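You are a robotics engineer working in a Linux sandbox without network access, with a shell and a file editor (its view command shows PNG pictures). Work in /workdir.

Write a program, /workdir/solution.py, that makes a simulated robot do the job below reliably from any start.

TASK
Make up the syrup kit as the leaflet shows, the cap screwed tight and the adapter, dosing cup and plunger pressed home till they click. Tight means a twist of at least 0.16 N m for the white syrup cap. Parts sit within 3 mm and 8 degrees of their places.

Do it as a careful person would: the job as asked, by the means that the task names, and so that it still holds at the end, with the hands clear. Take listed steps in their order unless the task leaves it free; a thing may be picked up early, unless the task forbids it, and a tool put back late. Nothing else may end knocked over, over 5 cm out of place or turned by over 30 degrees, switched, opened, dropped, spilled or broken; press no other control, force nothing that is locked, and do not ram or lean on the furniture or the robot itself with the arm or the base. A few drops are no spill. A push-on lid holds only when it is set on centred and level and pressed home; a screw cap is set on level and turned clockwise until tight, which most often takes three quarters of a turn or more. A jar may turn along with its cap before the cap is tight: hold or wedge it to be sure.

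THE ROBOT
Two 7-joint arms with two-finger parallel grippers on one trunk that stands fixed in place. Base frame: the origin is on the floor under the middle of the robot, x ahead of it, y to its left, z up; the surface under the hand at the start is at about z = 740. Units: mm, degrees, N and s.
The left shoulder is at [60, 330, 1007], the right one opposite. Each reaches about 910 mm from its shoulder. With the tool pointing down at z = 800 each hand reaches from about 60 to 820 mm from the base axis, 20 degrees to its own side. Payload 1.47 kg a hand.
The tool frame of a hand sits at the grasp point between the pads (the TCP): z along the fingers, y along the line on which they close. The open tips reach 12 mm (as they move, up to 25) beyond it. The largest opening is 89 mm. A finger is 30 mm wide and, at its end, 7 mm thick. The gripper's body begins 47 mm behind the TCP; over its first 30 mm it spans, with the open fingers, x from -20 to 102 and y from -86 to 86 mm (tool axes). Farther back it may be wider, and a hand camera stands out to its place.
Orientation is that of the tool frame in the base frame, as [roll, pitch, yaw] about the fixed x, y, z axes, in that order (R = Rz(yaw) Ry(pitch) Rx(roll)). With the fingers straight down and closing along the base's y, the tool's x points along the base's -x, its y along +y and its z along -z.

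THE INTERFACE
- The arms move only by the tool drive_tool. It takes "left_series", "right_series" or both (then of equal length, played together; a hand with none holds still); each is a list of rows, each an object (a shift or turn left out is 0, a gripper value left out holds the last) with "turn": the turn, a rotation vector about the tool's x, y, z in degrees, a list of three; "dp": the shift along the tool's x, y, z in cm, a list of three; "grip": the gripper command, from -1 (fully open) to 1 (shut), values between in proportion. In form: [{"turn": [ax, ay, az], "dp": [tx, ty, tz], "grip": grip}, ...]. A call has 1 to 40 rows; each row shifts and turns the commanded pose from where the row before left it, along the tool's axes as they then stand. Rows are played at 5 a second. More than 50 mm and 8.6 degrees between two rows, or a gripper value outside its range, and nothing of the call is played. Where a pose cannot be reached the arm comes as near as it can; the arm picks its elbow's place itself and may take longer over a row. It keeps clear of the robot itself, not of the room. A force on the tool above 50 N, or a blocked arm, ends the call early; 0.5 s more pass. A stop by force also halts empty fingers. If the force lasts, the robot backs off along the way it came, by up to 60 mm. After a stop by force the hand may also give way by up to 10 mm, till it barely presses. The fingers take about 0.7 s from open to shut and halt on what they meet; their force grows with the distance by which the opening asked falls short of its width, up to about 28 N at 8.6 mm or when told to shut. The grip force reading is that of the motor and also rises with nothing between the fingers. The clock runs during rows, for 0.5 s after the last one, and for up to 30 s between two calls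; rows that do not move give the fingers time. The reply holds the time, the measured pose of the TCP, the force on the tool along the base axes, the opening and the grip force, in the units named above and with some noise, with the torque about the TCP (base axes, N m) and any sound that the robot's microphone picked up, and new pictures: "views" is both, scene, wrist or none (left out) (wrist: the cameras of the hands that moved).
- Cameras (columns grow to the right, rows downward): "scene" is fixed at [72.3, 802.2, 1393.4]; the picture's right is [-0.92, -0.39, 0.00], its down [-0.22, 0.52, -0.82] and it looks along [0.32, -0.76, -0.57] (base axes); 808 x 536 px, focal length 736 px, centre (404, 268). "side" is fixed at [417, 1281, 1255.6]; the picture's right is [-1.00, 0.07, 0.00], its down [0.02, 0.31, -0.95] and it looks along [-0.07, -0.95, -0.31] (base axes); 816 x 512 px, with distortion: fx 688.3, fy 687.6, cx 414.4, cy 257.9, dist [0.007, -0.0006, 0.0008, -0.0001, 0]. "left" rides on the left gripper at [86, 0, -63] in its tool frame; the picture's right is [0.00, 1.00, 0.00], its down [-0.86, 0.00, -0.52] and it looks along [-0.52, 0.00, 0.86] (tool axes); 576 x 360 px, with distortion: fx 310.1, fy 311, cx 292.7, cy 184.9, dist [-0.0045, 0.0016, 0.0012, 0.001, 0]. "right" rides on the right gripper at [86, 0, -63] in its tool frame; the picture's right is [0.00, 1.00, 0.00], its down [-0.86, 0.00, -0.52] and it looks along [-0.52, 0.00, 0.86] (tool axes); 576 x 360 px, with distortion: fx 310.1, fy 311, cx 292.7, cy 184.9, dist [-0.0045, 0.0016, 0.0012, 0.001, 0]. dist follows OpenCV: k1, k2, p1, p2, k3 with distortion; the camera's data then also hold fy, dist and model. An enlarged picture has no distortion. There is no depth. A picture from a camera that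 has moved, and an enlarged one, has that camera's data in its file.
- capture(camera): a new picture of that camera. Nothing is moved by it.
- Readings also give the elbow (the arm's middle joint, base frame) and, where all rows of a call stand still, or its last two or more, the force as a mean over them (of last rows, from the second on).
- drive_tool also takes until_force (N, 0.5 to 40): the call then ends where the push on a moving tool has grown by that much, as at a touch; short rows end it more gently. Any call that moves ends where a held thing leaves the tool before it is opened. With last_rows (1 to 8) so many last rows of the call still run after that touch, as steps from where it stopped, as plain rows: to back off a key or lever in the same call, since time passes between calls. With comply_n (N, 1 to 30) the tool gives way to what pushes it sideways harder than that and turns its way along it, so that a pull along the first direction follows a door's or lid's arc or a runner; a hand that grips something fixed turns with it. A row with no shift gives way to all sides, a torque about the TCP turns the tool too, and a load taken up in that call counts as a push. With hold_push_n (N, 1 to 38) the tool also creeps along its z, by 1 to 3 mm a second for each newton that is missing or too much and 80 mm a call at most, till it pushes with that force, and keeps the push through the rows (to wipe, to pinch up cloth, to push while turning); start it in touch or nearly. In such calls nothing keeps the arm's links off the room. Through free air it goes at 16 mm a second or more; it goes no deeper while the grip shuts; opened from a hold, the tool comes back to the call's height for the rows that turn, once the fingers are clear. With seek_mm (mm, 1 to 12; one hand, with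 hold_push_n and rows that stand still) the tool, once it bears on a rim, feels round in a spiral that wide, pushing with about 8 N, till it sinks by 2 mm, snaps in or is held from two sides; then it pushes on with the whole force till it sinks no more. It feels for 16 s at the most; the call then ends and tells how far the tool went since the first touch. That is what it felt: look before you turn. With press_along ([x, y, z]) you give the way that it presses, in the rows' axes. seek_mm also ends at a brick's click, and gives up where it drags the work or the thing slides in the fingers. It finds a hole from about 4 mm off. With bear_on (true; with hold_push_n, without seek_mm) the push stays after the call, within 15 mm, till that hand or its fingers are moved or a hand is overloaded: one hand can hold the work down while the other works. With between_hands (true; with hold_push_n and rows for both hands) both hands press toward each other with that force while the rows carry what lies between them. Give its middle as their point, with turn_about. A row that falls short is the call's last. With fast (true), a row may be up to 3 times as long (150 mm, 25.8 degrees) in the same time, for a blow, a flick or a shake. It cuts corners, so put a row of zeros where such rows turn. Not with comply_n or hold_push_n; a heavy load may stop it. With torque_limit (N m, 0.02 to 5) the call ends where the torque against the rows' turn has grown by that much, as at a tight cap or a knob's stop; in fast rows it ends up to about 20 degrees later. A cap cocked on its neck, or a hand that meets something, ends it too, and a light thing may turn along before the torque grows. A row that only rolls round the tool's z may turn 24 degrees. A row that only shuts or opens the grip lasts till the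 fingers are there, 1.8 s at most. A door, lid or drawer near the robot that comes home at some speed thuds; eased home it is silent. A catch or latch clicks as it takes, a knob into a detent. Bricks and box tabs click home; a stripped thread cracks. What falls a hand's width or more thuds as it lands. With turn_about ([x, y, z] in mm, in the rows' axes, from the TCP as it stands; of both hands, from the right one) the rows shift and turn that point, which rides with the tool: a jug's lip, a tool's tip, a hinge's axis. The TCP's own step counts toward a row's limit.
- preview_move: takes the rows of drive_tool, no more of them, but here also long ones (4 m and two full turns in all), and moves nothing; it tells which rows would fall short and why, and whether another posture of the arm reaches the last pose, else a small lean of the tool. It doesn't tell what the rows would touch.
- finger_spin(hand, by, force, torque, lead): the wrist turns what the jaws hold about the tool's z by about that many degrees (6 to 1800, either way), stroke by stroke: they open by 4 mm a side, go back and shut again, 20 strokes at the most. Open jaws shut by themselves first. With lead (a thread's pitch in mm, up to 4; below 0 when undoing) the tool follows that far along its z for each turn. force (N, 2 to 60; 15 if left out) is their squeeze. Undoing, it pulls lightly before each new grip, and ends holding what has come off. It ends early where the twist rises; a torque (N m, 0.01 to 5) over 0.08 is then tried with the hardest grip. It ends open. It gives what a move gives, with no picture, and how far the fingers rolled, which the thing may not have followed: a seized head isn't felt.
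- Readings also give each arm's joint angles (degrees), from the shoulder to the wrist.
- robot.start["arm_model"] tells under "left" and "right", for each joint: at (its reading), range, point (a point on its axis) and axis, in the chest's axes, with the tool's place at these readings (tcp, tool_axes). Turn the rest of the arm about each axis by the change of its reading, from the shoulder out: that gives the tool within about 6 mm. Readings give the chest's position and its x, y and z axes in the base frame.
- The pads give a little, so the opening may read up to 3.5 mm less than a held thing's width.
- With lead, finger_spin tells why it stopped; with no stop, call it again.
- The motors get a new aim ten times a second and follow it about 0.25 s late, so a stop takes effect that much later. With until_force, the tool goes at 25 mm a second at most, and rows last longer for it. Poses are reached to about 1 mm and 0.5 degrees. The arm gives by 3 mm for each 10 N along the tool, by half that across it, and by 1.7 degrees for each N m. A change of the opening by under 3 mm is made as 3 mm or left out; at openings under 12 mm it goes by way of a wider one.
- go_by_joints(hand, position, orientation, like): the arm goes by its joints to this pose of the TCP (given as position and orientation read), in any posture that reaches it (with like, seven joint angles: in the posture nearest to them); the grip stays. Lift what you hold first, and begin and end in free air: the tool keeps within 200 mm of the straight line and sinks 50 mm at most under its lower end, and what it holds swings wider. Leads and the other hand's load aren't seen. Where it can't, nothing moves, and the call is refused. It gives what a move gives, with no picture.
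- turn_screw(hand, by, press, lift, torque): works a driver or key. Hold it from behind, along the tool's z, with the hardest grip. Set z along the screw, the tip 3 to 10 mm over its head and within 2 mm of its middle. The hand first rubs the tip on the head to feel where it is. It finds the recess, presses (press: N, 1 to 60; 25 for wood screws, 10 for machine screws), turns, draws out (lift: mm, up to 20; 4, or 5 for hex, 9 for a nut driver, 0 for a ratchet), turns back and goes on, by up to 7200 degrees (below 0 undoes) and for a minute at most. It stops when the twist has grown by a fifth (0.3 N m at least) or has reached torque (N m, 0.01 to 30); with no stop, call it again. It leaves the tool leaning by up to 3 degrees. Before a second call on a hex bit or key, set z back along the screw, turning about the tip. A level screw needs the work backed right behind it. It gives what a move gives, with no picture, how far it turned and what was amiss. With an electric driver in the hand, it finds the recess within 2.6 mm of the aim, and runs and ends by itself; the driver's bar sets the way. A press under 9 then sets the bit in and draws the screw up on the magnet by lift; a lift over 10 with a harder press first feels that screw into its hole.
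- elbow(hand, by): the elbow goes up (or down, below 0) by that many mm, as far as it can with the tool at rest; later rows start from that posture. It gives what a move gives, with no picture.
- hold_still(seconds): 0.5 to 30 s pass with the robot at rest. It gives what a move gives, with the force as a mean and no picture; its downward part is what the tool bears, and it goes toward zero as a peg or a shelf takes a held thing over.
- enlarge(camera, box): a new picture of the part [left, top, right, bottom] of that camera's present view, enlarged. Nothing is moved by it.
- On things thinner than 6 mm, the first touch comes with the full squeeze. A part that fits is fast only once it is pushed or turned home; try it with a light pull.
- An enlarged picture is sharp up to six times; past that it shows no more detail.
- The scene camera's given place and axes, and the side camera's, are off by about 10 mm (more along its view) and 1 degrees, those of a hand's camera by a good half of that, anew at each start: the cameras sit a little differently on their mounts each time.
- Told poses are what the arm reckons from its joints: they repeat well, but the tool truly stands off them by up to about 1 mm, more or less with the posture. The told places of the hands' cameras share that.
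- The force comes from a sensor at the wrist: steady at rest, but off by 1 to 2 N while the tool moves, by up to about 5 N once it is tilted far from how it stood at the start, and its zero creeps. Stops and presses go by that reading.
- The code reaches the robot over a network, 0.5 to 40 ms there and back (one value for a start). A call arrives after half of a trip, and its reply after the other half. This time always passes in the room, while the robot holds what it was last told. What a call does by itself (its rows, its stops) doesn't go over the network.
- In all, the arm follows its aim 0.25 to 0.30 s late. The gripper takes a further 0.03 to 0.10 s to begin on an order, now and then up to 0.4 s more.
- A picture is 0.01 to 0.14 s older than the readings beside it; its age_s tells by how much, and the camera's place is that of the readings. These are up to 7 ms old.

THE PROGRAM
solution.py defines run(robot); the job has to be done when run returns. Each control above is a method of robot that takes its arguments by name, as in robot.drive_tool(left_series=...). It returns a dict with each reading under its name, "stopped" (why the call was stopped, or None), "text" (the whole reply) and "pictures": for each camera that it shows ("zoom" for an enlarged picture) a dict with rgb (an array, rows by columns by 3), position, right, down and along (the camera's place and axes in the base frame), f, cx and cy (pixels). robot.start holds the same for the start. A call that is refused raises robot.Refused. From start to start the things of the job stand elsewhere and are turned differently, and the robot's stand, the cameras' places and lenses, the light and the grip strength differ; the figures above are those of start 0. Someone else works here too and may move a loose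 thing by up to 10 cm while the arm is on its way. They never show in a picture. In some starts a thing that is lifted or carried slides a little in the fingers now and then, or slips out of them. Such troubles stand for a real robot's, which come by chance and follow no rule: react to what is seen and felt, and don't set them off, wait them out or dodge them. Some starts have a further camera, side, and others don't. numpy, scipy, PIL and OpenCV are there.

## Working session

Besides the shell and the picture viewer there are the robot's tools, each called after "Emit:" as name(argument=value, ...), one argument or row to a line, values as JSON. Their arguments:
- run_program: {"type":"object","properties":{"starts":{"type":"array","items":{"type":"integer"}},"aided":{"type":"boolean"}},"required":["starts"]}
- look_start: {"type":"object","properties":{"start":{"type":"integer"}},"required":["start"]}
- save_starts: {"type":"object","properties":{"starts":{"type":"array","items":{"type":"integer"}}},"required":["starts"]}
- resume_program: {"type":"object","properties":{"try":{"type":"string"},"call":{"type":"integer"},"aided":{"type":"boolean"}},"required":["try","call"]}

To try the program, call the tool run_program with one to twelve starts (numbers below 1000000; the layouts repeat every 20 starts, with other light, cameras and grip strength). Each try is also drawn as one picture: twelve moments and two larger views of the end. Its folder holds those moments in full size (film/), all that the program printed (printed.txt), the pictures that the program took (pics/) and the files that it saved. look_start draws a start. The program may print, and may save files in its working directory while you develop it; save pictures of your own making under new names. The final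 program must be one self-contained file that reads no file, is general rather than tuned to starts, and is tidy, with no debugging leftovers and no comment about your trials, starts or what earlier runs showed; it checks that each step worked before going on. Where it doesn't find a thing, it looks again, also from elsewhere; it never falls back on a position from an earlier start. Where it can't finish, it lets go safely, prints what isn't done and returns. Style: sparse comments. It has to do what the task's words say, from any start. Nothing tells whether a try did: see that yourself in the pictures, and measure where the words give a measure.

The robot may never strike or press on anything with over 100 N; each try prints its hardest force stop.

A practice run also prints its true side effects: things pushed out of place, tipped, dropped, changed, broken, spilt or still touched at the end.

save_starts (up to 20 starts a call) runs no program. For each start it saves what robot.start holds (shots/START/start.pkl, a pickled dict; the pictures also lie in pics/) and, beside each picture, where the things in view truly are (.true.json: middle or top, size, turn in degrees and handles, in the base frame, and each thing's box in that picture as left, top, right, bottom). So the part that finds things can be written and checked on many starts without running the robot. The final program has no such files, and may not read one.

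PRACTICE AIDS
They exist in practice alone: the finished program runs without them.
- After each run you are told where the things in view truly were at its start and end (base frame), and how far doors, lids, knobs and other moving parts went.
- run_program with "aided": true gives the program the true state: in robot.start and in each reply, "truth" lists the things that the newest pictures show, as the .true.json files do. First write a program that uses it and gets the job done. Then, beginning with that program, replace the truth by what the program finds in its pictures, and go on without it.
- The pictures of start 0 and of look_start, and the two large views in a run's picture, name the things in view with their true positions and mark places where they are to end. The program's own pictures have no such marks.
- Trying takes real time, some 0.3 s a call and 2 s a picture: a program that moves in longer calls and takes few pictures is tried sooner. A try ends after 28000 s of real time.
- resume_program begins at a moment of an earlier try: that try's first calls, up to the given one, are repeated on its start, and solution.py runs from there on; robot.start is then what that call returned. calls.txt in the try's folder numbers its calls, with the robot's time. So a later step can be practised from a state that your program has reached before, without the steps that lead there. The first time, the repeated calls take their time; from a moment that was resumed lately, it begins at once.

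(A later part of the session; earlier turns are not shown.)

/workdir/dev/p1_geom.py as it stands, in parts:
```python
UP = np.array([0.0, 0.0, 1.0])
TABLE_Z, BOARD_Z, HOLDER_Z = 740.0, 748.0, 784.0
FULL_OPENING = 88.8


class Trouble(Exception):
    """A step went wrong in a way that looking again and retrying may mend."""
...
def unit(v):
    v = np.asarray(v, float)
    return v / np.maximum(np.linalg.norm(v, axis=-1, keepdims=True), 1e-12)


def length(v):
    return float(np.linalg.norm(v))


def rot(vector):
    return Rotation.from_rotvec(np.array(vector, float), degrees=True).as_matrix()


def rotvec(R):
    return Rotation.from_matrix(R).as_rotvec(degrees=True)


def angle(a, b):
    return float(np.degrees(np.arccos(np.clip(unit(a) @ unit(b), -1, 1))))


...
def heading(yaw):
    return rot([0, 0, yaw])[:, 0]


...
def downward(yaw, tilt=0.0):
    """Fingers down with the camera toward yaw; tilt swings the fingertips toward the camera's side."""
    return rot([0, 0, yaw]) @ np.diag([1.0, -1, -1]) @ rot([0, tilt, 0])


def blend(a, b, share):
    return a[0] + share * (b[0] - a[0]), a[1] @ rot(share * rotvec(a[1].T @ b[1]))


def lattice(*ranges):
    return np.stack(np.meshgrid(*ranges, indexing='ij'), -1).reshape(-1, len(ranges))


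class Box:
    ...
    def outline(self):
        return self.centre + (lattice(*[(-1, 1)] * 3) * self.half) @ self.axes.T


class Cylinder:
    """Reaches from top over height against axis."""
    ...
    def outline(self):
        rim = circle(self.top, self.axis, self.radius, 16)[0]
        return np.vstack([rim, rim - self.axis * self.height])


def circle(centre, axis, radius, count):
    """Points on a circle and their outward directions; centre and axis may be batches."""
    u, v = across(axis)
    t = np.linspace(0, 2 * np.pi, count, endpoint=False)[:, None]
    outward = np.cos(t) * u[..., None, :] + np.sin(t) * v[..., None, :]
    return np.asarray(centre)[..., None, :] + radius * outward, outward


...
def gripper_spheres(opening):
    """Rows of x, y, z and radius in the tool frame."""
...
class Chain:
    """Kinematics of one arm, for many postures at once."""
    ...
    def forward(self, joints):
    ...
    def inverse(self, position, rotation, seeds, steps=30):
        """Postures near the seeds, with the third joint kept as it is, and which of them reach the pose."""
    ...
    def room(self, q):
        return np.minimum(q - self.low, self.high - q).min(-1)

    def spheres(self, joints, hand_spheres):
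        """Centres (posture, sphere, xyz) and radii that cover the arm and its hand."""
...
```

View /workdir/view/a.png

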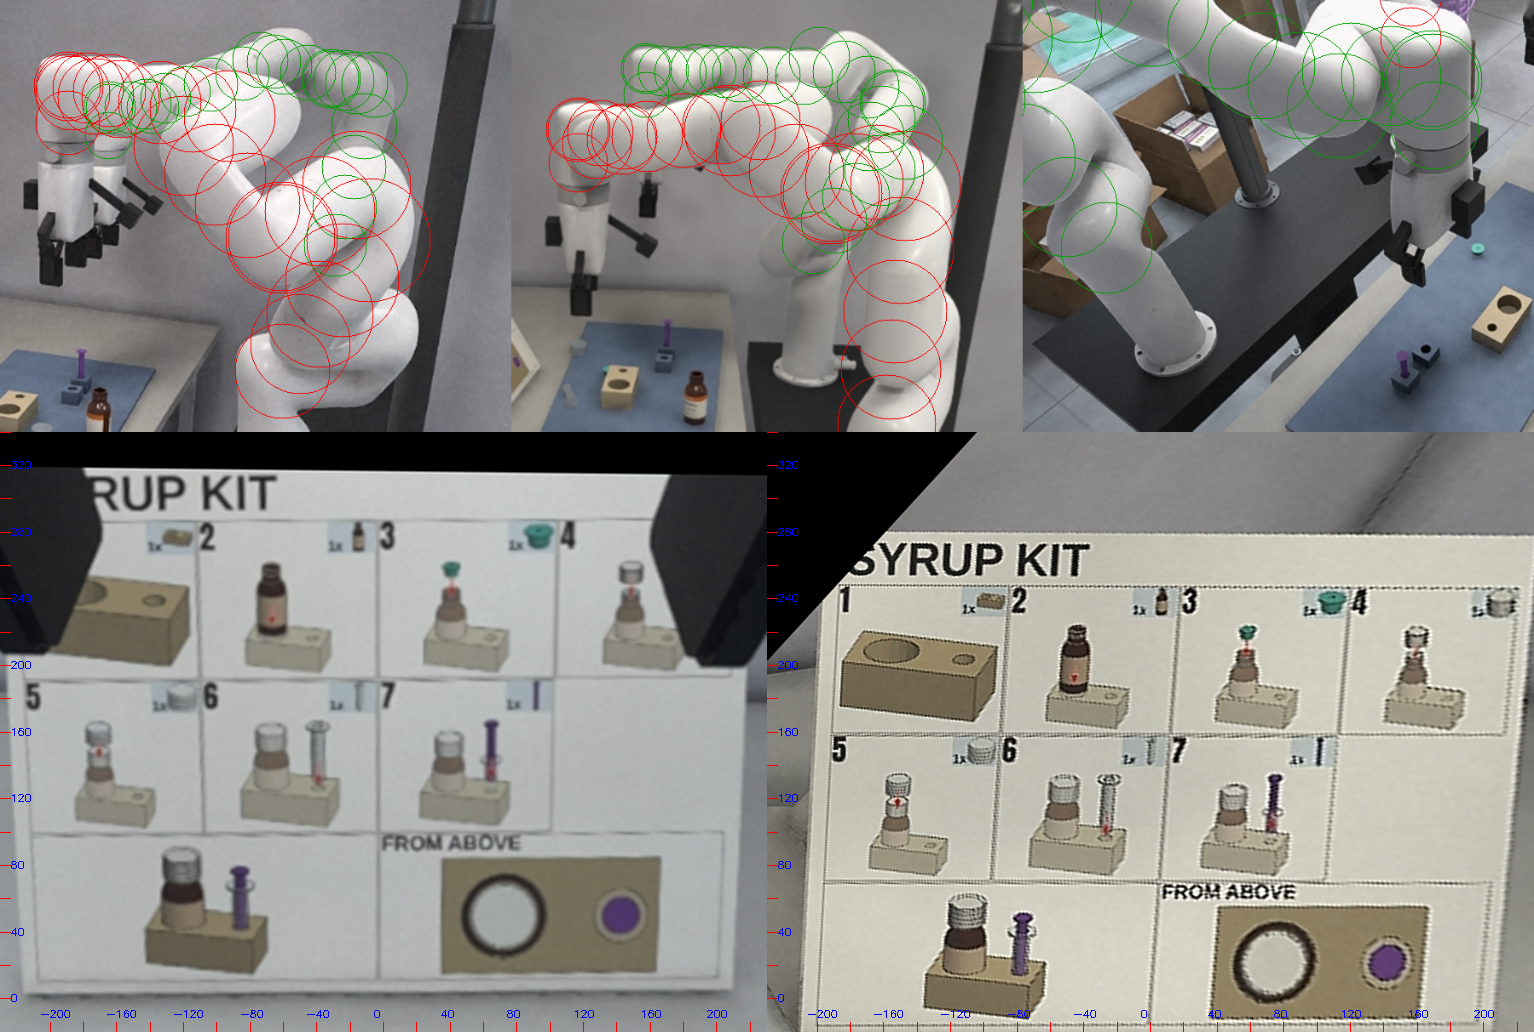

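```bash
cd /workdir; cat > dev/p2_vision.py <<'EOF'
# ---------------------------------------------------------------- pictures

CAMERA_PLACE = np.array([86.0, 0.0, -63.0])
CAMERA_AXES = np.array([[0, 1, 0], [-0.8555, 0, -0.5178], [-0.5178, 0, 0.8555]]).T
CAMERA_FOCAL, CAMERA_CENTRE, CAMERA_SIZE = 310.5, np.array([292.7, 184.9]), np.array([576, 360])


class View:
    """A picture and its camera. mount is the camera's shift and turn off its told place, shared among views."""

    def __init__(self, picture, mount):
        self.rgb = picture['rgb'].astype(np.float32)
        self.size = np.array(self.rgb.shape[1::-1])
        self.told = np.array(picture['position'], float), np.array([picture[k] for k in ('right', 'down', 'along')]).T
        self.focal = np.array([picture['f'], picture.get('fy', picture['f'])])
        self.centre = np.array([picture['cx'], picture['cy']]) - 0.5
        self.mount = mount

    @property
    def eye(self):
        return self.told[0] + self.told[1] @ self.mount[:3]

    @property
    def axes(self):
        return self.told[1] @ rot(self.mount[3:])

    def project(self, points):
        local = (points - self.eye) @ self.axes
        return self.centre + self.focal * local[..., :2] / np.maximum(local[..., 2:], 1)

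    def onto(self, pixels, z):
        """Where the pixels' rays meet the level z."""
        flat = (np.asarray(pixels, float) - self.centre) / self.focal
        rays = np.concatenate([flat, np.ones_like(flat[..., :1])], -1) @ self.axes.T
        return self.eye + rays * (z - self.eye[2]) / np.minimum(rays[..., 2:], -1e-3)

    def scale(self, point):
        """Pixels to a millimetre at that point."""
        return self.focal[0] / max((point - self.eye) @ self.axes[:, 2], 1)

    def shows(self, pixels, margin=2):
        return np.all((pixels >= margin) & (pixels < self.size - margin), -1)

    def trace(self, points, tangents, outward):
        """Pixels of outline points, and the outline's outward normals there."""
        pixels = self.project(points)
        normals = unit(self.project(points + 0.1 * tangents) - pixels)[..., ::-1] * [1, -1]
        out = self.project(points + 0.1 * outward) - pixels
        return pixels, normals * np.sign((normals * out).sum(-1, keepdims=True))


def sample(image, pixels):
    flat = pixels.reshape(-1, 2).astype(np.float32)
    padded = np.resize(flat, (len(flat) // 1024 + 1, 1024, 2))
    values = cv2.remap(image, padded, None, cv2.INTER_LINEAR, borderMode=cv2.BORDER_REPLICATE)
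    return values.reshape(-1, *image.shape[2:])[:len(flat)].reshape(pixels.shape[:-1] + image.shape[2:])


def blur(image, sigma):
    return cv2.GaussianBlur(image, (0, 0), sigma)


def ring(centre, axis, radius, count=72):
    """A circle as an outline: points, tangents and outward directions."""
    points, outward = circle(centre, axis, radius, count)
    return points, np.cross(np.asarray(axis)[..., None, :], outward), outward


def line(start, end, outward, count):
    points = np.linspace(start, end, count, axis=-2)
    return points, *(np.broadcast_to(np.asarray(v)[..., None, :], points.shape) for v in (unit(end - start), outward))


def join(*outlines):
    return tuple(np.concatenate(arrays, -2) for arrays in zip(*outlines))


def fall(slopes, tint):
    """How strongly the colour drops outward: in the tint that the inside has more of, or with None in any way."""
    return np.linalg.norm(slopes, axis=-1) / 3 ** 0.5 if tint is None else -slopes @ unit(tint)


def find_edges(view, outline, tint, reach):
    """The strongest edge within reach (mm) of each outline point: its pixel, normal and strength."""
    pixels, normals = view.trace(*outline)
    reach = max(reach * view.scale(outline[0].mean(0)), 2.5)
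    offsets = np.arange(-np.ceil(reach) - 1, np.ceil(reach) + 1.1, 0.5)
    spots = pixels[:, None] + offsets[:, None] * normals[:, None]
    side = normals[:, None, ::-1] * [1, -1]
    profile = np.mean([sample(view.rgb, spots + k * side) for k in (-2, -1, 0, 1, 2)], 0)
    strength = fall(2 * ndimage.gaussian_filter1d(profile, 2, axis=1, order=1, mode='nearest'), tint)
    best = 1 + np.argmax((strength * np.exp(-0.5 * (offsets / reach) ** 2))[:, 1:-1], 1)
    before, peak, after = (strength[np.arange(len(best)), best + k] for k in (-1, 0, 1))
    offset = offsets[best] + np.clip(0.25 * (after - before) / np.maximum(2 * peak - before - after, 1e-6), -1, 1)
    edges = pixels + offset[:, None] * normals
    return edges, normals, np.where(view.shows(edges, 3), peak, np.nan)


def fit_outline(model, guess, views, tint, spread, reaches=(2.0, 1.0, 0.5), faint=1.0):
    """Fits model(x, view), an outline, to the edges in the views; spread is how far x is expected from the guess.

    Returns x and, for each view, which outline points lie on an edge (nan: out of the picture).
    """
    x = guess = np.array(guess, float)
    for reach in reaches:
        outlines = [model(x, view) for view in views]
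        edges = [find_edges(view, outline, tint, reach) for view, outline in zip(views, outlines)]
        scales = [view.scale(outline[0].mean(0)) for view, outline in zip(views, outlines)]
        width = max(reach / 5, 0.4 / min(scales))

        def misses(x):
            return [((view.project(model(x, view)[0]) - pixels) * normals).sum(-1) / scale
                    for view, (pixels, normals, _), scale in zip(views, edges, scales)]

        def cost(x):
            data = np.concatenate([miss * (edge[2] > faint) for miss, edge in zip(misses(x), edges)]) / width
            return np.concatenate([np.sign(data) * np.sqrt(np.log1p(data ** 2)), (x - guess) / spread])

        x = x + least_squares(lambda step: cost(x + step), np.zeros(len(x)), x_scale='jac', max_nfev=12).x
    return x, [np.where(np.isnan(edge[2]), np.nan, (edge[2] > faint) & (np.abs(miss) < max(0.25, 0.7 / scale)))
               for miss, edge, scale in zip(misses(x), edges, scales)]


def support(hits):
    """The share of an outline that lies on edges; 0 if most of it is out of the picture."""
    hits = np.concatenate(hits) if isinstance(hits, list) else hits
    return float(np.nanmean(hits)) if np.isnan(hits).mean() < 0.45 else 0.0


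def match(view, outlines, tint, coarse):
    """For a batch of outlines, how well each runs along edges, to within about coarse mm."""
    pixels, normals = view.trace(*outlines)
    sigma = max(1.0, 0.7 * coarse * view.scale(outlines[0].reshape(-1, 3).mean(0)))
    smooth = blur(view.rgb, sigma)
    dv, du = (sigma * sample(np.gradient(smooth, axis=axis), pixels) for axis in (0, 1))
    out = du * normals[..., :1] + dv * normals[..., 1:]
    along = np.linalg.norm(dv * normals[..., :1] - du * normals[..., 1:], axis=-1)
    drop = fall(out, tint)
    return (drop / (np.abs(drop) + 2 * along + 2.5) * view.shows(pixels)).mean(-1)


EOF
cat > dev/p4_arm.py <<'EOF'
# ---------------------------------------------------------------- moving

class Arm:
    def __init__(self, robot, hand, room):
        self.robot, self.hand, self.room = robot, hand, room
        self.chain = Chain(robot.start, hand)
        self.mount = np.zeros(6)
        self.calibrated = False
        self.reply = robot.start
        self.aim = self.pose
        self.load = np.zeros((0, 4))
        self.other = None

    def reading(self, name):
        return np.array(self.reply[f'{self.hand}_{name}'], float)

    @property
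    def pose(self):
        return self.reading('position'), Rotation.from_euler('xyz', self.reading('orientation'), degrees=True).as_matrix()

    @property
    def joints(self):
        return self.reading('joint angles')

    @property
    def opening(self):
        return float(self.reading('width'))

    def call(self, control, **arguments):
        self.reply = self.other.reply = getattr(self.robot, control)(**arguments)
        if self.reply['stopped'] or length(self.pose[0] - self.aim[0]) > 1.5:
            self.aim = self.pose
        return self.reply

    def play(self, rows, **options):
        return self.call('drive_tool', **{self.hand + '_series': rows}, **options)

    def move(self, position, rotation=None, step=25.0, turn=8.0, **options):
        """A straight move. Returns whether something stopped it."""
        goal = np.array(position, float), self.aim[1] if rotation is None else rotation
        shift, spin = goal[0] - self.aim[0], rotvec(self.aim[1].T @ goal[1])
        count = int(np.clip(np.ceil(max(length(shift) / step, length(spin) / turn)), 1, 40))
        rows = [{'dp': (shift @ blend(self.aim, goal, i / count)[1] / count / 10).tolist(),
                 'turn': (spin / count).tolist()} for i in range(count)]
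        self.aim = goal
        return bool(self.play(rows, **options)['stopped'])

    def shift(self, by, **options):
        return self.move(self.aim[0] + by, **options)

    def grip(self, opening):
        self.play([{'grip': float(np.clip(1 - 2 * opening / FULL_OPENING, -1, 1))}])
        return self.opening

    def rest(self, seconds=0.5):
        """Lets the arm come to rest; returns the mean force."""
        self.call('hold_still', seconds=seconds)
        return self.reading('force')

    def picture(self):
        return View(self.robot.capture(camera=self.hand)['pictures'][self.hand], self.mount)

    def close_up(self, points, margin):
        """An enlarged picture that takes in the points, with a margin (mm) around them."""
        position, R = self.pose
        axes = R @ CAMERA_AXES
        eye = position + R @ CAMERA_PLACE + axes @ self.mount[:3]
        local = (np.atleast_2d(points) - eye) @ axes @ rot(self.mount[3:])
        depth = np.maximum(local[:, 2:], 20)
        pixels = CAMERA_CENTRE + CAMERA_FOCAL * local[:, :2] / depth
        half = np.ptp(pixels, axis=0) / 2 + CAMERA_FOCAL * margin / depth.min()
        half = CAMERA_SIZE * np.clip((half / CAMERA_SIZE).max(), 1 / 12, 0.48)
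        middle = np.clip((pixels.min(0) + pixels.max(0)) / 2, half, CAMERA_SIZE - half)
        box = [int(round(v)) for v in (*(middle - half), *(middle + half))]
        return View(self.robot.enlarge(camera=self.hand, box=box)['pictures']['zoom'], self.mount)

    def clearance(self, joints, opening=None, ignore=(), load=None):
        """For each posture, the least gap to the room and the other arm."""
        hand = np.vstack([gripper_spheres(self.opening if opening is None else opening), self.load if load is None else load])
        centres, radii = self.chain.spheres(joints, hand)
        gaps = self.room.distance(centres, ignore) - radii - np.where(radii > 30, 12, 0)
        if 'other arm' not in ignore:
            others, sizes = self.other.chain.spheres(self.other.joints, gripper_spheres(self.other.opening))
            big, large = radii > 8.5, sizes > 8.5
            between = np.linalg.norm(centres[:, big, None] - others[0, large], axis=-1) - sizes[large]
            gaps[:, big] = np.minimum(gaps[:, big], between.min(-1) - radii[big] - 25)
        return gaps.min(1)

    def postures(self, positions, rotations, wrist=0, elbow=0):
        """Elbow-up postures for a batch of poses, and which of them are reached."""
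        positions = np.atleast_2d(positions)
        rotations = np.broadcast_to(rotations, (len(positions), 3, 3))
        way = positions - 200 * rotations[:, :, 2] - self.chain.points[0]
        bearing = np.degrees(np.arctan2(way[:, 1], way[:, 0]))
        yaw = np.degrees(np.arctan2(-rotations[:, 0, 1], rotations[:, 1, 1])) + 180
        seeds = np.tile([0.0, 0, elbow, 110, wrist, 65, 0], (len(positions), 1))
        seeds[:, 0] = -self.chain.side * bearing - elbow
        seeds[:, 6] = (self.chain.side * (yaw - bearing) + 180) % 360 - 180
        return self.chain.inverse(positions, rotations, seeds)

    def leg_is_free(self, start, end, margin):
        count = int(np.abs(end - start).max() / 2.5) + 2
        gaps = self.clearance(np.linspace(start, end, count))
        return gaps.min() >= min(margin, gaps[0] - 1, gaps[-1] - 1)

    def route(self, goal):
        """Postures that lead to the goal, over the top of things where the direct way is barred."""
        here = self.joints
        if self.leg_is_free(here, goal, 25):
            return [goal]
        for rise, back in ((60, 0), (130, 40), (220, 80), (300, 140)):
            ends = np.array([here, goal])
            tcp, tool = self.chain.forward(ends)[:2]
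            lifted = tcp + back * unit((self.chain.points[0] - tcp) * [1, 1, 0])
            lifted[:, 2] = np.maximum(tcp[:, 2], tcp[:, 2].min() + rise)
            vias, reached = self.chain.inverse(lifted, tool, ends)
            ways = [[vias[0], goal], [vias[1], goal], [vias[0], vias[1], goal],
                    [vias[0], np.append(vias[0][:6], goal[6]), vias[1], goal],
                    [vias[0], np.append(vias[1][:6], here[6]), vias[1], goal]]
            for way in ways if reached.all() else []:
                if all(self.leg_is_free(a, b, 20) for a, b in zip([here] + way, way)):
                    return way
        for roll in (here[6], goal[6]):
            way = [np.append(PARKED[:6], roll), goal]
            if all(self.leg_is_free(a, b, 10) for a, b in zip([here] + way, way)):
                return way
        raise Trouble(f'no free way for the {self.hand} arm')

    def travel(self, goal, pose=None):
        """Goes by the joints to a posture; pose is the exact pose that the posture stands for."""
        way = self.route(goal)
        for end in way:
            start = self.joints
            count = int(np.abs(end - start)[:6].max() / 50) + 1
            for i in range(1, count + 1):
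                q = start + (end - start) * i / count
                self.aim = tuple(v[0] for v in self.chain.forward(q)[:2])
                if pose is not None and end is way[-1] and i == count:
                    self.aim = pose
                try:
                    self.call('go_by_joints', hand=self.hand, position=self.aim[0].tolist(), like=q.tolist(),
                              orientation=Rotation.from_matrix(self.aim[1]).as_euler('xyz', degrees=True).tolist())
                except self.robot.Refused as refusal:
                    self.aim = self.pose
                    raise Trouble(f'the {self.hand} arm refused a move: {refusal}')
                if self.reply['stopped']:
                    raise Trouble(f'the {self.hand} arm was stopped: {self.reply["stopped"]}')

    def park(self):
        if np.abs(self.joints - PARKED)[:6].max() > 8:
            self.travel(np.append(PARKED[:6], np.clip(self.joints[6], -90, 90)))


EOF
python3 - <<'EOF'
s=open('/workdir/dev/p1_geom.py').read()
s=s.replace("FULL_OPENING = 88.8\n","FULL_OPENING = 88.8\nPARKED = np.array([0.0, -52, 0, 135, 0, 97, 0])\n")
open('/workdir/dev/p1_geom.py','w').write(s)
EOF
cat > dev/dbg.py <<'EOF'
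import pickle, os, time
np.set_printoptions(precision=2, suppress=True, linewidth=170)
_call=Arm.call
VERB=[False]
def _logged(self, control, **a):
    r=_call(self,control,**a); h=self.hand
    extra=[l for l in r['text'].split('\n') if not l.startswith(('time','left_','right_','chest','left joints','right joints','stops so far'))]
    if VERB[0] or extra: print(' ',h[0],control[:5],'t',r['time'],r[h+'_position'],'F',r[h+'_force'],'T',r[h+'_torque'],'w',r[h+'_width'],r[h+'_finger_force'],*extra)
    return r
Arm.call=_logged
def truth(r): return {t['name'].split()[-1]:t for t in r['truth']}
class TruthRoom:
    def __init__(s,T):
        s.things={}
        for n in ('holder','board'):
            t=T[n]; c=np.array(t['centre']); size=list(t['size'])
            if n=='board': c[2]=744; size[2]=8
            s.things[n]=Box(c,rot([0,0,t['yaw']]),size)
        for n in ('bottle','plunger','cap','cup','adapter'):
            if n in T:
                t=T[n]; s.things[n]=Cylinder(np.array(t['centre'])+UP*t['size'][2]/2,UP,t['size'][0]/2,t['size'][2])
        if 'leaflet' in T:
            t=T['leaflet']; R=rot([0,0,t['yaw']+90]); o=np.array(t['centre'])*[1,1,0]+[0,0,740]+R@[-96,0,0]; R=R@rot([0,28,0])
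            s.things['leaflet']=Box(o+R@[50,0,150],R,[100,420,300])
    def distance(s,P,ignore=()):
        d=np.minimum(P[...,2]-740,P[...,1]+545)
        for n,t in s.things.items():
            if n not in ignore: d=np.minimum(d,t.distance(P))
        return d
def arms_for(robot,room):
    L,R=Arm(robot,'left',room),Arm(robot,'right',room); L.other,R.other=R,L
    return L,R
def cam_pose(target,yaw,tilt,dist,off=(0,0)):
    R=downward(yaw,tilt); d=R@CAMERA_AXES@unit([off[0],off[1],1])
    return np.array(target)-d*dist-R@CAMERA_PLACE,R
def goto(arm,p,R):
    q,ok=arm.postures(p,R); 
    if not ok[0]: raise Trouble('unreachable')
    arm.travel(q[0],(np.array(p,float),R))
def dump(name,o): pickle.dump(o,open(name+'.pkl','wb'))
def raw(v): return dict(rgb=v.rgb.astype('u1'),position=v.told[0],right=v.told[1][:,0],down=v.told[1][:,1],along=v.told[1][:,2],f=v.focal[0],fy=v.focal[1],cx=v.centre[0]+.5,cy=v.centre[1]+.5)
EOF
cat > dev/e4.py <<'EOF'
def run(robot):
    T=truth(robot.start); room=TruthRoom(T); L,R=arms_for(robot,room); out={}
    R.park(); L.park(); print(L.pose[0],R.pose[0])
    for arm,base in ((L,-40),(R,40)):
        H=room.things['holder']; top=H.centre+[0,0,18]
        for dy,tilt,dist,off in ((-130,0,260,(0,0)),(-70,25,230,(.3,0)),(0,5,300,(-.3,-.1)),(60,45,250,(0,0)),(130,20,230,(0,-.15)),(90,-10,260,(-.2,0)),(-100,50,280,(.2,0))):
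            try: goto(arm,*cam_pose(top,base+dy,tilt,dist,off))
            except Trouble as e: print(e,dy); continue
            arm.rest(); out.setdefault(arm.hand+'_holder',[]).append(raw(arm.close_up(H.outline(),10)))
        for n in (('bottle','cap','adapter') if arm is L else ('cup','plunger','barrel')):
            t=T[n]; c=np.array(t['centre']); 
            for dy,tilt,dist in ((-110,10,220),(0,10,220),(110,-20,230)):
                try: goto(arm,*cam_pose(c+[0,0,20],base+dy,tilt,dist+(n in('bottle','plunger'))*40))
                except Trouble as e: print(e,n,dy); continue
                arm.rest(); out.setdefault(arm.hand+'_'+n,[]).append(raw(arm.close_up(room.things[n].outline() if n!='barrel' else c,8 if n!='barrel' else 45)))
        arm.park()
    dump('views',out)
EOF
cat > dev/mk.sh <<'EOF'
#!/bin/bash
cd /workdir; cat dev/p[0-9]*.py "$@" > solution.py; python3 -m py_compile solution.py
EOF
chmod +x dev/mk.sh; dev/mk.sh dev/dbg.py dev/e4.py
```

```text
(no output)
```

Emit:
run_program(
  starts=[12],
  aided=true,
)

```text
start 12: the program ran to its end; ended at 140 s after 107 calls; force stops 0; side effects: none; picture: runs/007_start12/film.png
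truly, at the start (base frame, mm): beige kit holder middle [451.0, 43.0, 766.0], turned -93.0 degrees; brown syrup bottle middle [351.0, 102.0, 795.0], turned -47.0 degrees; oral syringe barrel middle [423.0, -48.0, 758.0], turned -134.0 degrees; teal neck adapter middle [441.0, 234.0, 754.0], turned -175.0 degrees; white syrup cap middle [376.0, 208.0, 758.0], turned -53.0 degrees; clear dosing cup middle [509.0, -56.0, 759.0], turned 81.0 degrees; purple plunger middle [373.0, -128.0, 788.0], turned -93.0 degrees; syrup work board middle [421.0, 45.0, 757.0], turned -93.0 degrees; syrup leaflet middle [744.0, 62.0, 873.0], turned -87.0 degrees
truly, at the end (base frame, mm): beige kit holder middle [451.0, 43.0, 766.0], turned -93.0 degrees; brown syrup bottle middle [351.0, 102.0, 795.0], turned -47.0 degrees; oral syringe barrel middle [423.0, -48.0, 758.0], turned -134.0 degrees; teal neck adapter middle [441.0, 234.0, 754.0], turned -175.0 degrees; white syrup cap middle [376.0, 208.0, 758.0], turned -53.0 degrees; clear dosing cup middle [509.0, -56.0, 759.0], turned 81.0 degrees; purple plunger middle [373.0, -128.0, 788.0], turned -93.0 degrees
[ 267.8  329.8 1100.9] [ 268.1 -330.  1100.5]
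unreachable -100
```

```bash
cd /workdir; cat > dev/off.py <<'EOF'
import glob,sys,json,os
sys.path.insert(0,'/workdir/dev')
for f in sorted(glob.glob('/workdir/dev/p[0-9]*.py'))+['/workdir/dev/dbg.py']: exec(compile(open(f).read(),f,'exec'))
def grid(ims,cols,w=None,out='/workdir/view/a.png'):
    if w: ims=[cv2.resize(i,(w,int(w*i.shape[0]/i.shape[1])),interpolation=cv2.INTER_AREA) for i in ims]
    H=max(i.shape[0] for i in ims); W=max(i.shape[1] for i in ims)
    ims=[np.pad(i,((0,H-i.shape[0]),(0,W-i.shape[1]),(0,0))) for i in ims]
    while len(ims)%cols: ims.append(np.zeros_like(ims[0]))
    cv2.imwrite(out,np.vstack([np.hstack(ims[i:i+cols]) for i in range(0,len(ims),cols)]))
def show(v,pts=None,hits=None,text=''):
    im=np.ascontiguousarray(v.rgb[:,:,::-1].astype('u1'))
    if pts is not None:
        for i,p in enumerate(v.project(pts)):
            if np.abs(p).max()<5000: cv2.circle(im,(int(round(p[0]*8)),int(round(p[1]*8))),10,(0,255,0) if hits is None or hits[i]==1 else (0,0,255),-1,16,3)
    cv2.putText(im,text,(4,18),0,.6,(0,255,255),1,16)
    return im
EOF
cat > /tmp/c.py <<'EOF'
exec(open('/workdir/dev/off.py').read())
D=pickle.load(open('runs/007_start12/views.pkl','rb'))
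LIGHT=[1,1,1]
M={}
for h in ('left','right'):
    m=np.zeros(6); views=[View(p,m) for p in D[h+'_holder']]
    def outline(c,yaw,g):
        e=heading(yaw); n=np.cross(UP,e)
        big=ring(c+g[0]*e,UP,g[1]); small=ring(c+g[2]*e,UP,g[3],36)
        holes=join(big,small); holes=(holes[0],holes[1],-holes[2])
        L,W=g[4],g[5]
        return join(holes,*[line(c+s*W*n-.9*L*e,c+s*W*n+.9*L*e,s*n,20) for s in(1,-1)],*[line(c+s*L*e-.9*W*n,c+s*L*e+.9*W*n,s*e,12) for s in(1,-1)])
    g0=[-20,21,32,8.2,52,28]
    def model(x,v):
        m[:]=x[:6]; return outline(x[6:9],x[9],x[10:])
    # coarse per-view shift -> start for the mount
    obs=[]
    for v in views:
        G=lattice(np.arange(-14,15,1.5),np.arange(-14,15,1.5),[0]); o=outline(np.array([451,43,784.]),-93,g0)
        sc=match(v,(o[0]+G[:,None],o[1],o[2]),LIGHT,1.5); obs.append(v.project(o[0][::12]+G[sc.argmax()])); print(G[sc.argmax()],sc.max().round(2),end=' ')
    x0=np.r_[np.zeros(6),451,43,784,-93]
    r=least_squares(lambda x:np.concatenate([(v.project(model(np.r_[x,g0],v)[0][::12])-o).ravel() for v,o in zip(views,obs)]+[(x-x0)/np.r_[[5]*3,[.6]*3,5,5,1,3]]),x0)
    t=time.time()
    x,hits=fit_outline(model,np.r_[r.x,g0],views,LIGHT,np.r_[[5]*3,[1]*3,[5]*10],(3,1.5,.8,.5))
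    print('\n',h,x,[round(support(a),2) for a in hits],time.time()-t); m[:]=x[:6]; M[h]=m.copy()
    for v in views:
        y,hh=fit_outline(lambda y,v:outline(y[:3],y[3],x[10:]),x[6:10],[v],LIGHT,5,(1,.5)); print('   ',y-x[6:10],support(hh))
pickle.dump(M,open('/tmp/M.pkl','wb'))
ims=[]
for k in D:
    if 'holder' not in k: ims+=[show(View(p,M[k.split('_')[0]])) for p in D[k]]
grid(ims,6,320)
EOF
python3 /tmp/c.py
```

```text
[-5.  7.  0.] 0.75 [-6.5  2.5  0. ] 0.73 [ 1.  -3.5  0. ] 0.81 [ 4.  -0.5  0. ] 0.72 [5.5 5.5 0. ] 0.76 [7.  2.5 0. ] 0.81 [-6.5  5.5  0. ] 0.76 
 left [ -5.58   1.49   5.27  -0.32   0.17  -0.17 451.1   44.68 783.72 -92.7  -22.06  20.64  34.07   8.18  52.07  28.01] [1.0, 0.81, 0.98, 0.53, 0.99, 0.95, 0.98] 2.2326667308807373
    [-0.1  -0.07  0.1  -0.05] 1.0
    [-0.09 -0.04  0.38  0.  ] 1.0
    [-0.1   0.39 -0.65  0.03] 1.0
    [ 0.03  0.36  0.35 -0.05] 1.0
    [ 0.02 -0.08  0.22  0.  ] 1.0
    [-0.24 -0.18 -0.46  0.22] 1.0
    [ 0.2  -0.02  0.24 -0.05] 1.0
[-3.5  2.5  0. ] 0.73 [-3.5 -3.5  0. ] 0.72 [ 1. -5.  0.] 0.77 [ 5.5 -3.5  0. ] 0.76 [4.  2.5 0. ] 0.77 [ 7.  -0.5  0. ] 0.73 
 right [ -1.31  -3.88   4.01  -0.2   -0.65   0.84 452.31  42.21 783.52 -92.9  -22.05  20.64  34.08   8.17  52.09  28.  ] [1.0, 1.0, 1.0, 0.19, 0.88, 0.83] 1.9727847576141357
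    [-0.04 -0.    0.1   0.  ] 1.0
    [-0.01 -0.05 -0.04  0.08] 1.0
    [-0.01  0.06 -0.09 -0.06] 1.0
    [-0.93  0.01 -0.55  0.2 ] 1.0
    [ 0.01 -0.19 -0.19  0.02] 1.0
    [-0.06  0.61  0.48 -0.04] 1.0
```

View /workdir/view/a.png

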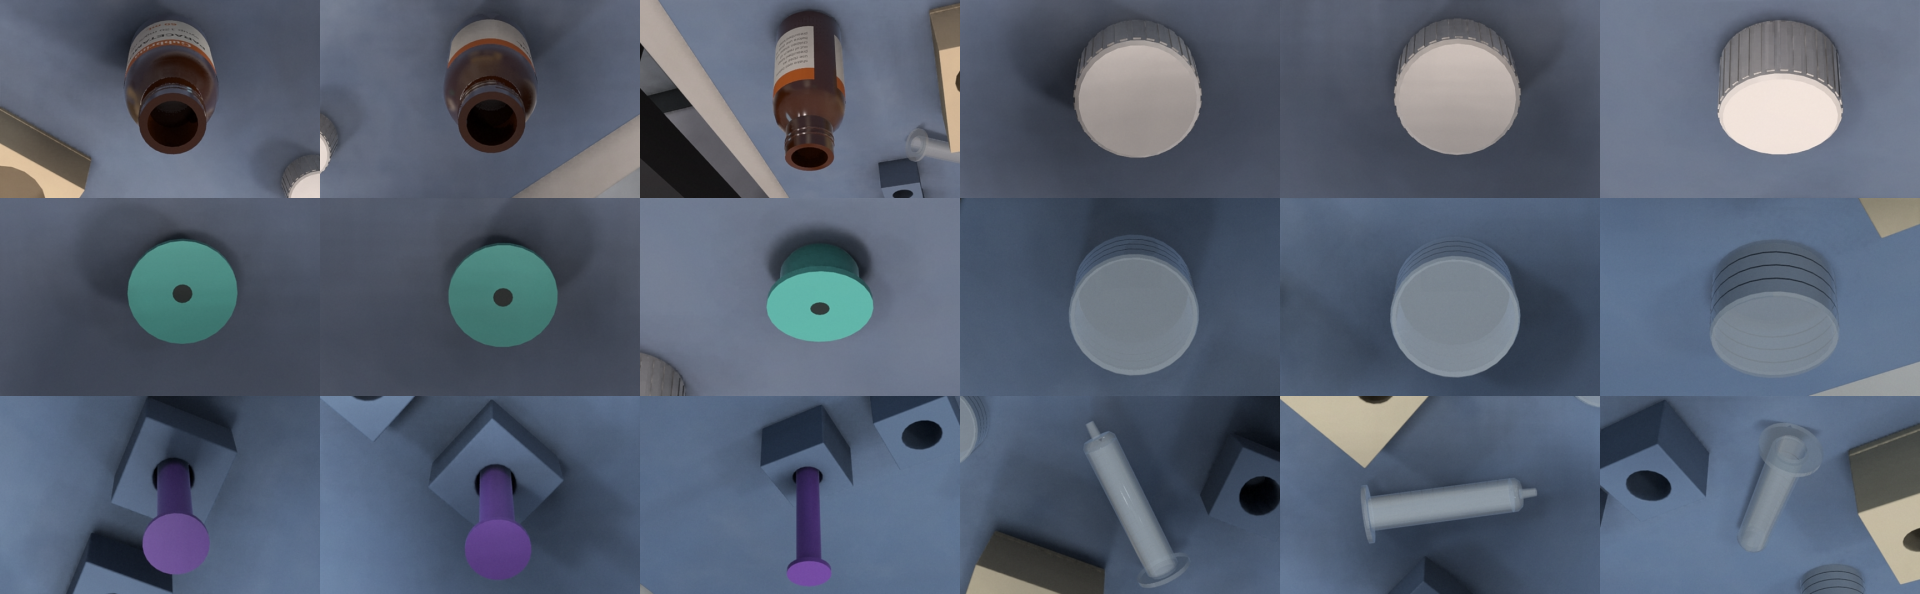

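```bash
cd /workdir; cat > /tmp/d.py <<'EOF'
exec(open('/workdir/dev/off.py').read())
D=pickle.load(open('runs/007_start12/views.pkl','rb')); M=pickle.load(open('/tmp/M.pkl','rb'))
ims=[]
def meas(key,c,r,tint,inward=False):
    views=[View(p,M[key.split('_')[0]]) for p in D[key]]
    def o(c,r):
        a=ring(c,UP,r); return (a[0],a[1],-a[2]) if inward else a
    G=lattice(np.arange(-4,4.1,.7),np.arange(-4,4.1,.7),[-1,0,1])+c
    sc=sum(match(v,ring(G,np.tile(UP,(len(G),1)),r) if not inward else (lambda a:(a[0],a[1],-a[2]))(ring(G,np.tile(UP,(len(G),1)),r)),tint,.7) for v in views)
    x,h=fit_outline(lambda x,v:o(x[:3],x[3]),np.r_[G[sc.argmax()],r],views,tint,5,(1,.6,.4))
    print(key,x,[round(support(a),2) for a in h],'single:',end=' ')
    for v in views:
        y,hh=fit_outline(lambda y,v:o(np.r_[y[:2],x[2]],y[2]),x[[0,1,3]],[v],tint,5,(.8,.4)); print(y[2].round(2),round(support(hh),2),end='; ')
    print()
meas('left_adapter',[441,234,761],12,[-1,1,.3]); meas('left_adapter',[441,234,761],2.1,[-1,1,.3],True)
meas('left_cap',[376,208,768],15.3,[1,1,1]);meas('left_cap',[376,208,768],14.5,[1,1,1])
meas('left_bottle',[351,102,842],9.5,[1,.3,0],True);meas('left_bottle',[351,102,842],12.5,None)
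meas('right_cup',[509,-56,769],18,[1,1,1]); meas('right_plunger',[373,-128,828],9,[1,0,1])
# rectified side views
def rect(v,o,ea,eb,ra,rb,s=.125):
    a,b=np.meshgrid(np.arange(*ra,s),np.arange(*rb,s)); im=sample(v.rgb,v.project(o+a[...,None]*ea+b[...,None]*eb))[:,:,::-1]
    im=np.ascontiguousarray(np.clip((im-im.min())/(im.max()-im.min())*255,0,255).astype('u1'))
    for k in range(-100,101,5):
        X=int((k-ra[0])/s); Y=int((k-rb[0])/s); cv2.line(im,(X,0),(X,8),(0,0,255)); cv2.line(im,(0,Y),(8,Y),(0,0,255))
        if k%10==0: cv2.putText(im,str(k),(X-6,20),0,.35,(0,255,255)); cv2.putText(im,str(k),(10,Y+3),0,.35,(0,255,255))
    return im
ax=rot([0,0,-134])@rot([0,85,0])@UP
for p in D['right_barrel'][:2]:
    v=View(p,M['right']); c=np.array([423,-48,758.]); n=unit(np.cross(ax,v.eye-c)); ims.append(rect(v,c,n,ax,(-20,20),(-45,45)))
for key,c,ra,rb in (('left_bottle',[351,102,748],(-25,25),(0,105)),('right_plunger',[373,-128,748],(-20,20),(0,90)),('left_adapter',[441,234,748],(-20,20),(-15,25))):
    v=View(D[key][2],M[key.split('_')[0]]); c=np.array(c,float); n=unit(np.cross(UP,v.eye-c)); ims.append(rect(v,c,n,UP,ra,rb))
grid(ims,5)
EOF
python3 /tmp/d.py
```

```text
left_adapter [440.87 235.08 760.56  12.05] [1.0, 0.74, 1.0] single: 12.06 1.0; 12.07 1.0; 12.01 1.0; 
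left_adapter [440.88 235.07 760.76   2.13] [1.0, 0.57, 1.0] single: 2.14 1.0; 2.15 1.0; 2.12 1.0; 
left_cap [376.52 209.31 767.1   15.81] [0.51, 0.88, 0.97] single: 15.83 0.93; 15.83 0.86; 15.8 0.97; 
left_cap [376.54 209.51 768.6   15.03] [0.5, 0.75, 0.58] single: 15.2 0.67; 15.03 0.76; 14.71 0.92; 
left_bottle [351.82 103.25 842.09   9.32] [1.0, 0.97, 1.0] single: 9.38 1.0; 9.38 1.0; 9.27 1.0; 
left_bottle [351.81 103.23 842.03  12.46] [0.94, 0.97, 0.96] single: 12.49 0.96; 12.5 0.97; 12.44 0.96; 
right_cup [510.77 -56.39 768.05  18.02] [0.31, 1.0, 0.74] single: 18.07 1.0; 18.04 1.0; 18.08 1.0; 
right_plunger [ 374.53 -129.35  828.34    9.07] [0.28, 0.93, 1.0] single: 9.04 0.99; 9.04 0.94; 9.1 1.0; 
```

View /workdir/view/a.png

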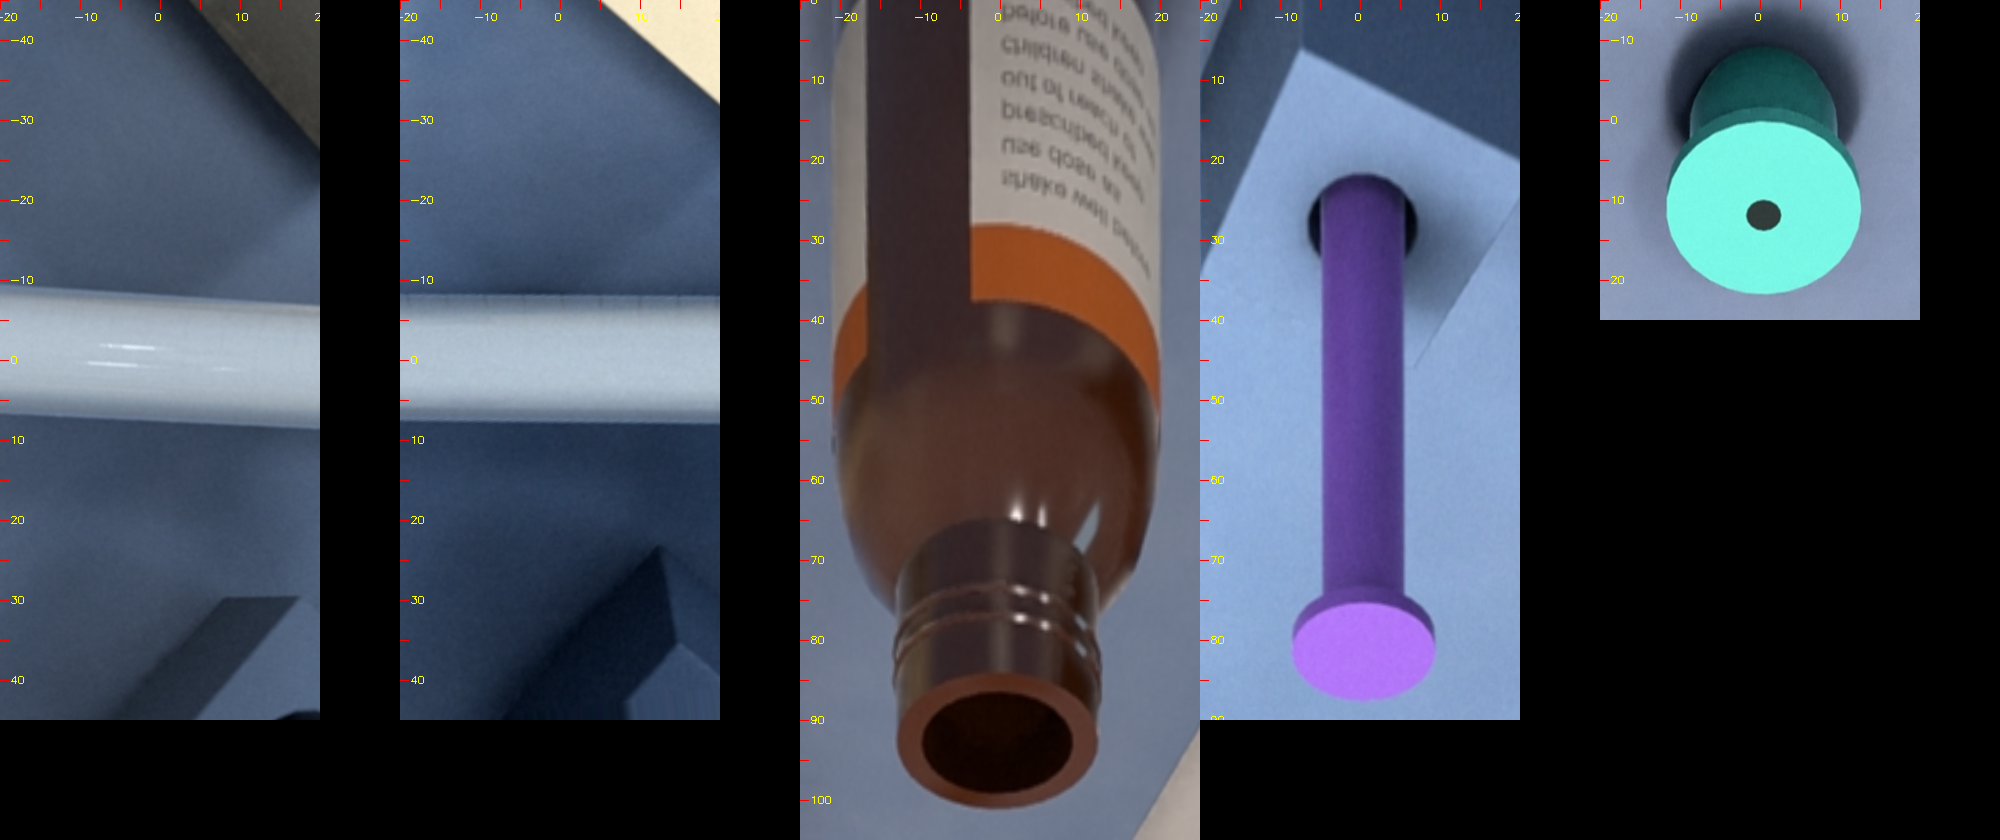

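```bash
cd /workdir; python3 - <<'EOF'
s=open('/tmp/d.py').read()
a=s.index("meas('left_adapter',[441,234,761],12"); b=s.index("# rectified")
s=s[:a]+s[b:]
s=s[:s.index("ax=rot")]+"""
ax=rot([0,0,-134])@rot([85,0,0])@UP
for p in D['right_barrel'][:2]:
    v=View(p,M['right']); c=np.array([424.3,-49,758.]); n=unit(np.cross(ax,v.eye-c)); ims.append(rect(v,c,ax,n,(-45,45),(-17,17),.11)); print(angle(v.eye-c,ax))
grid(ims,2)
"""
exec(s)
EOF
```

```text
103.49388266494263
87.07566432418312
```

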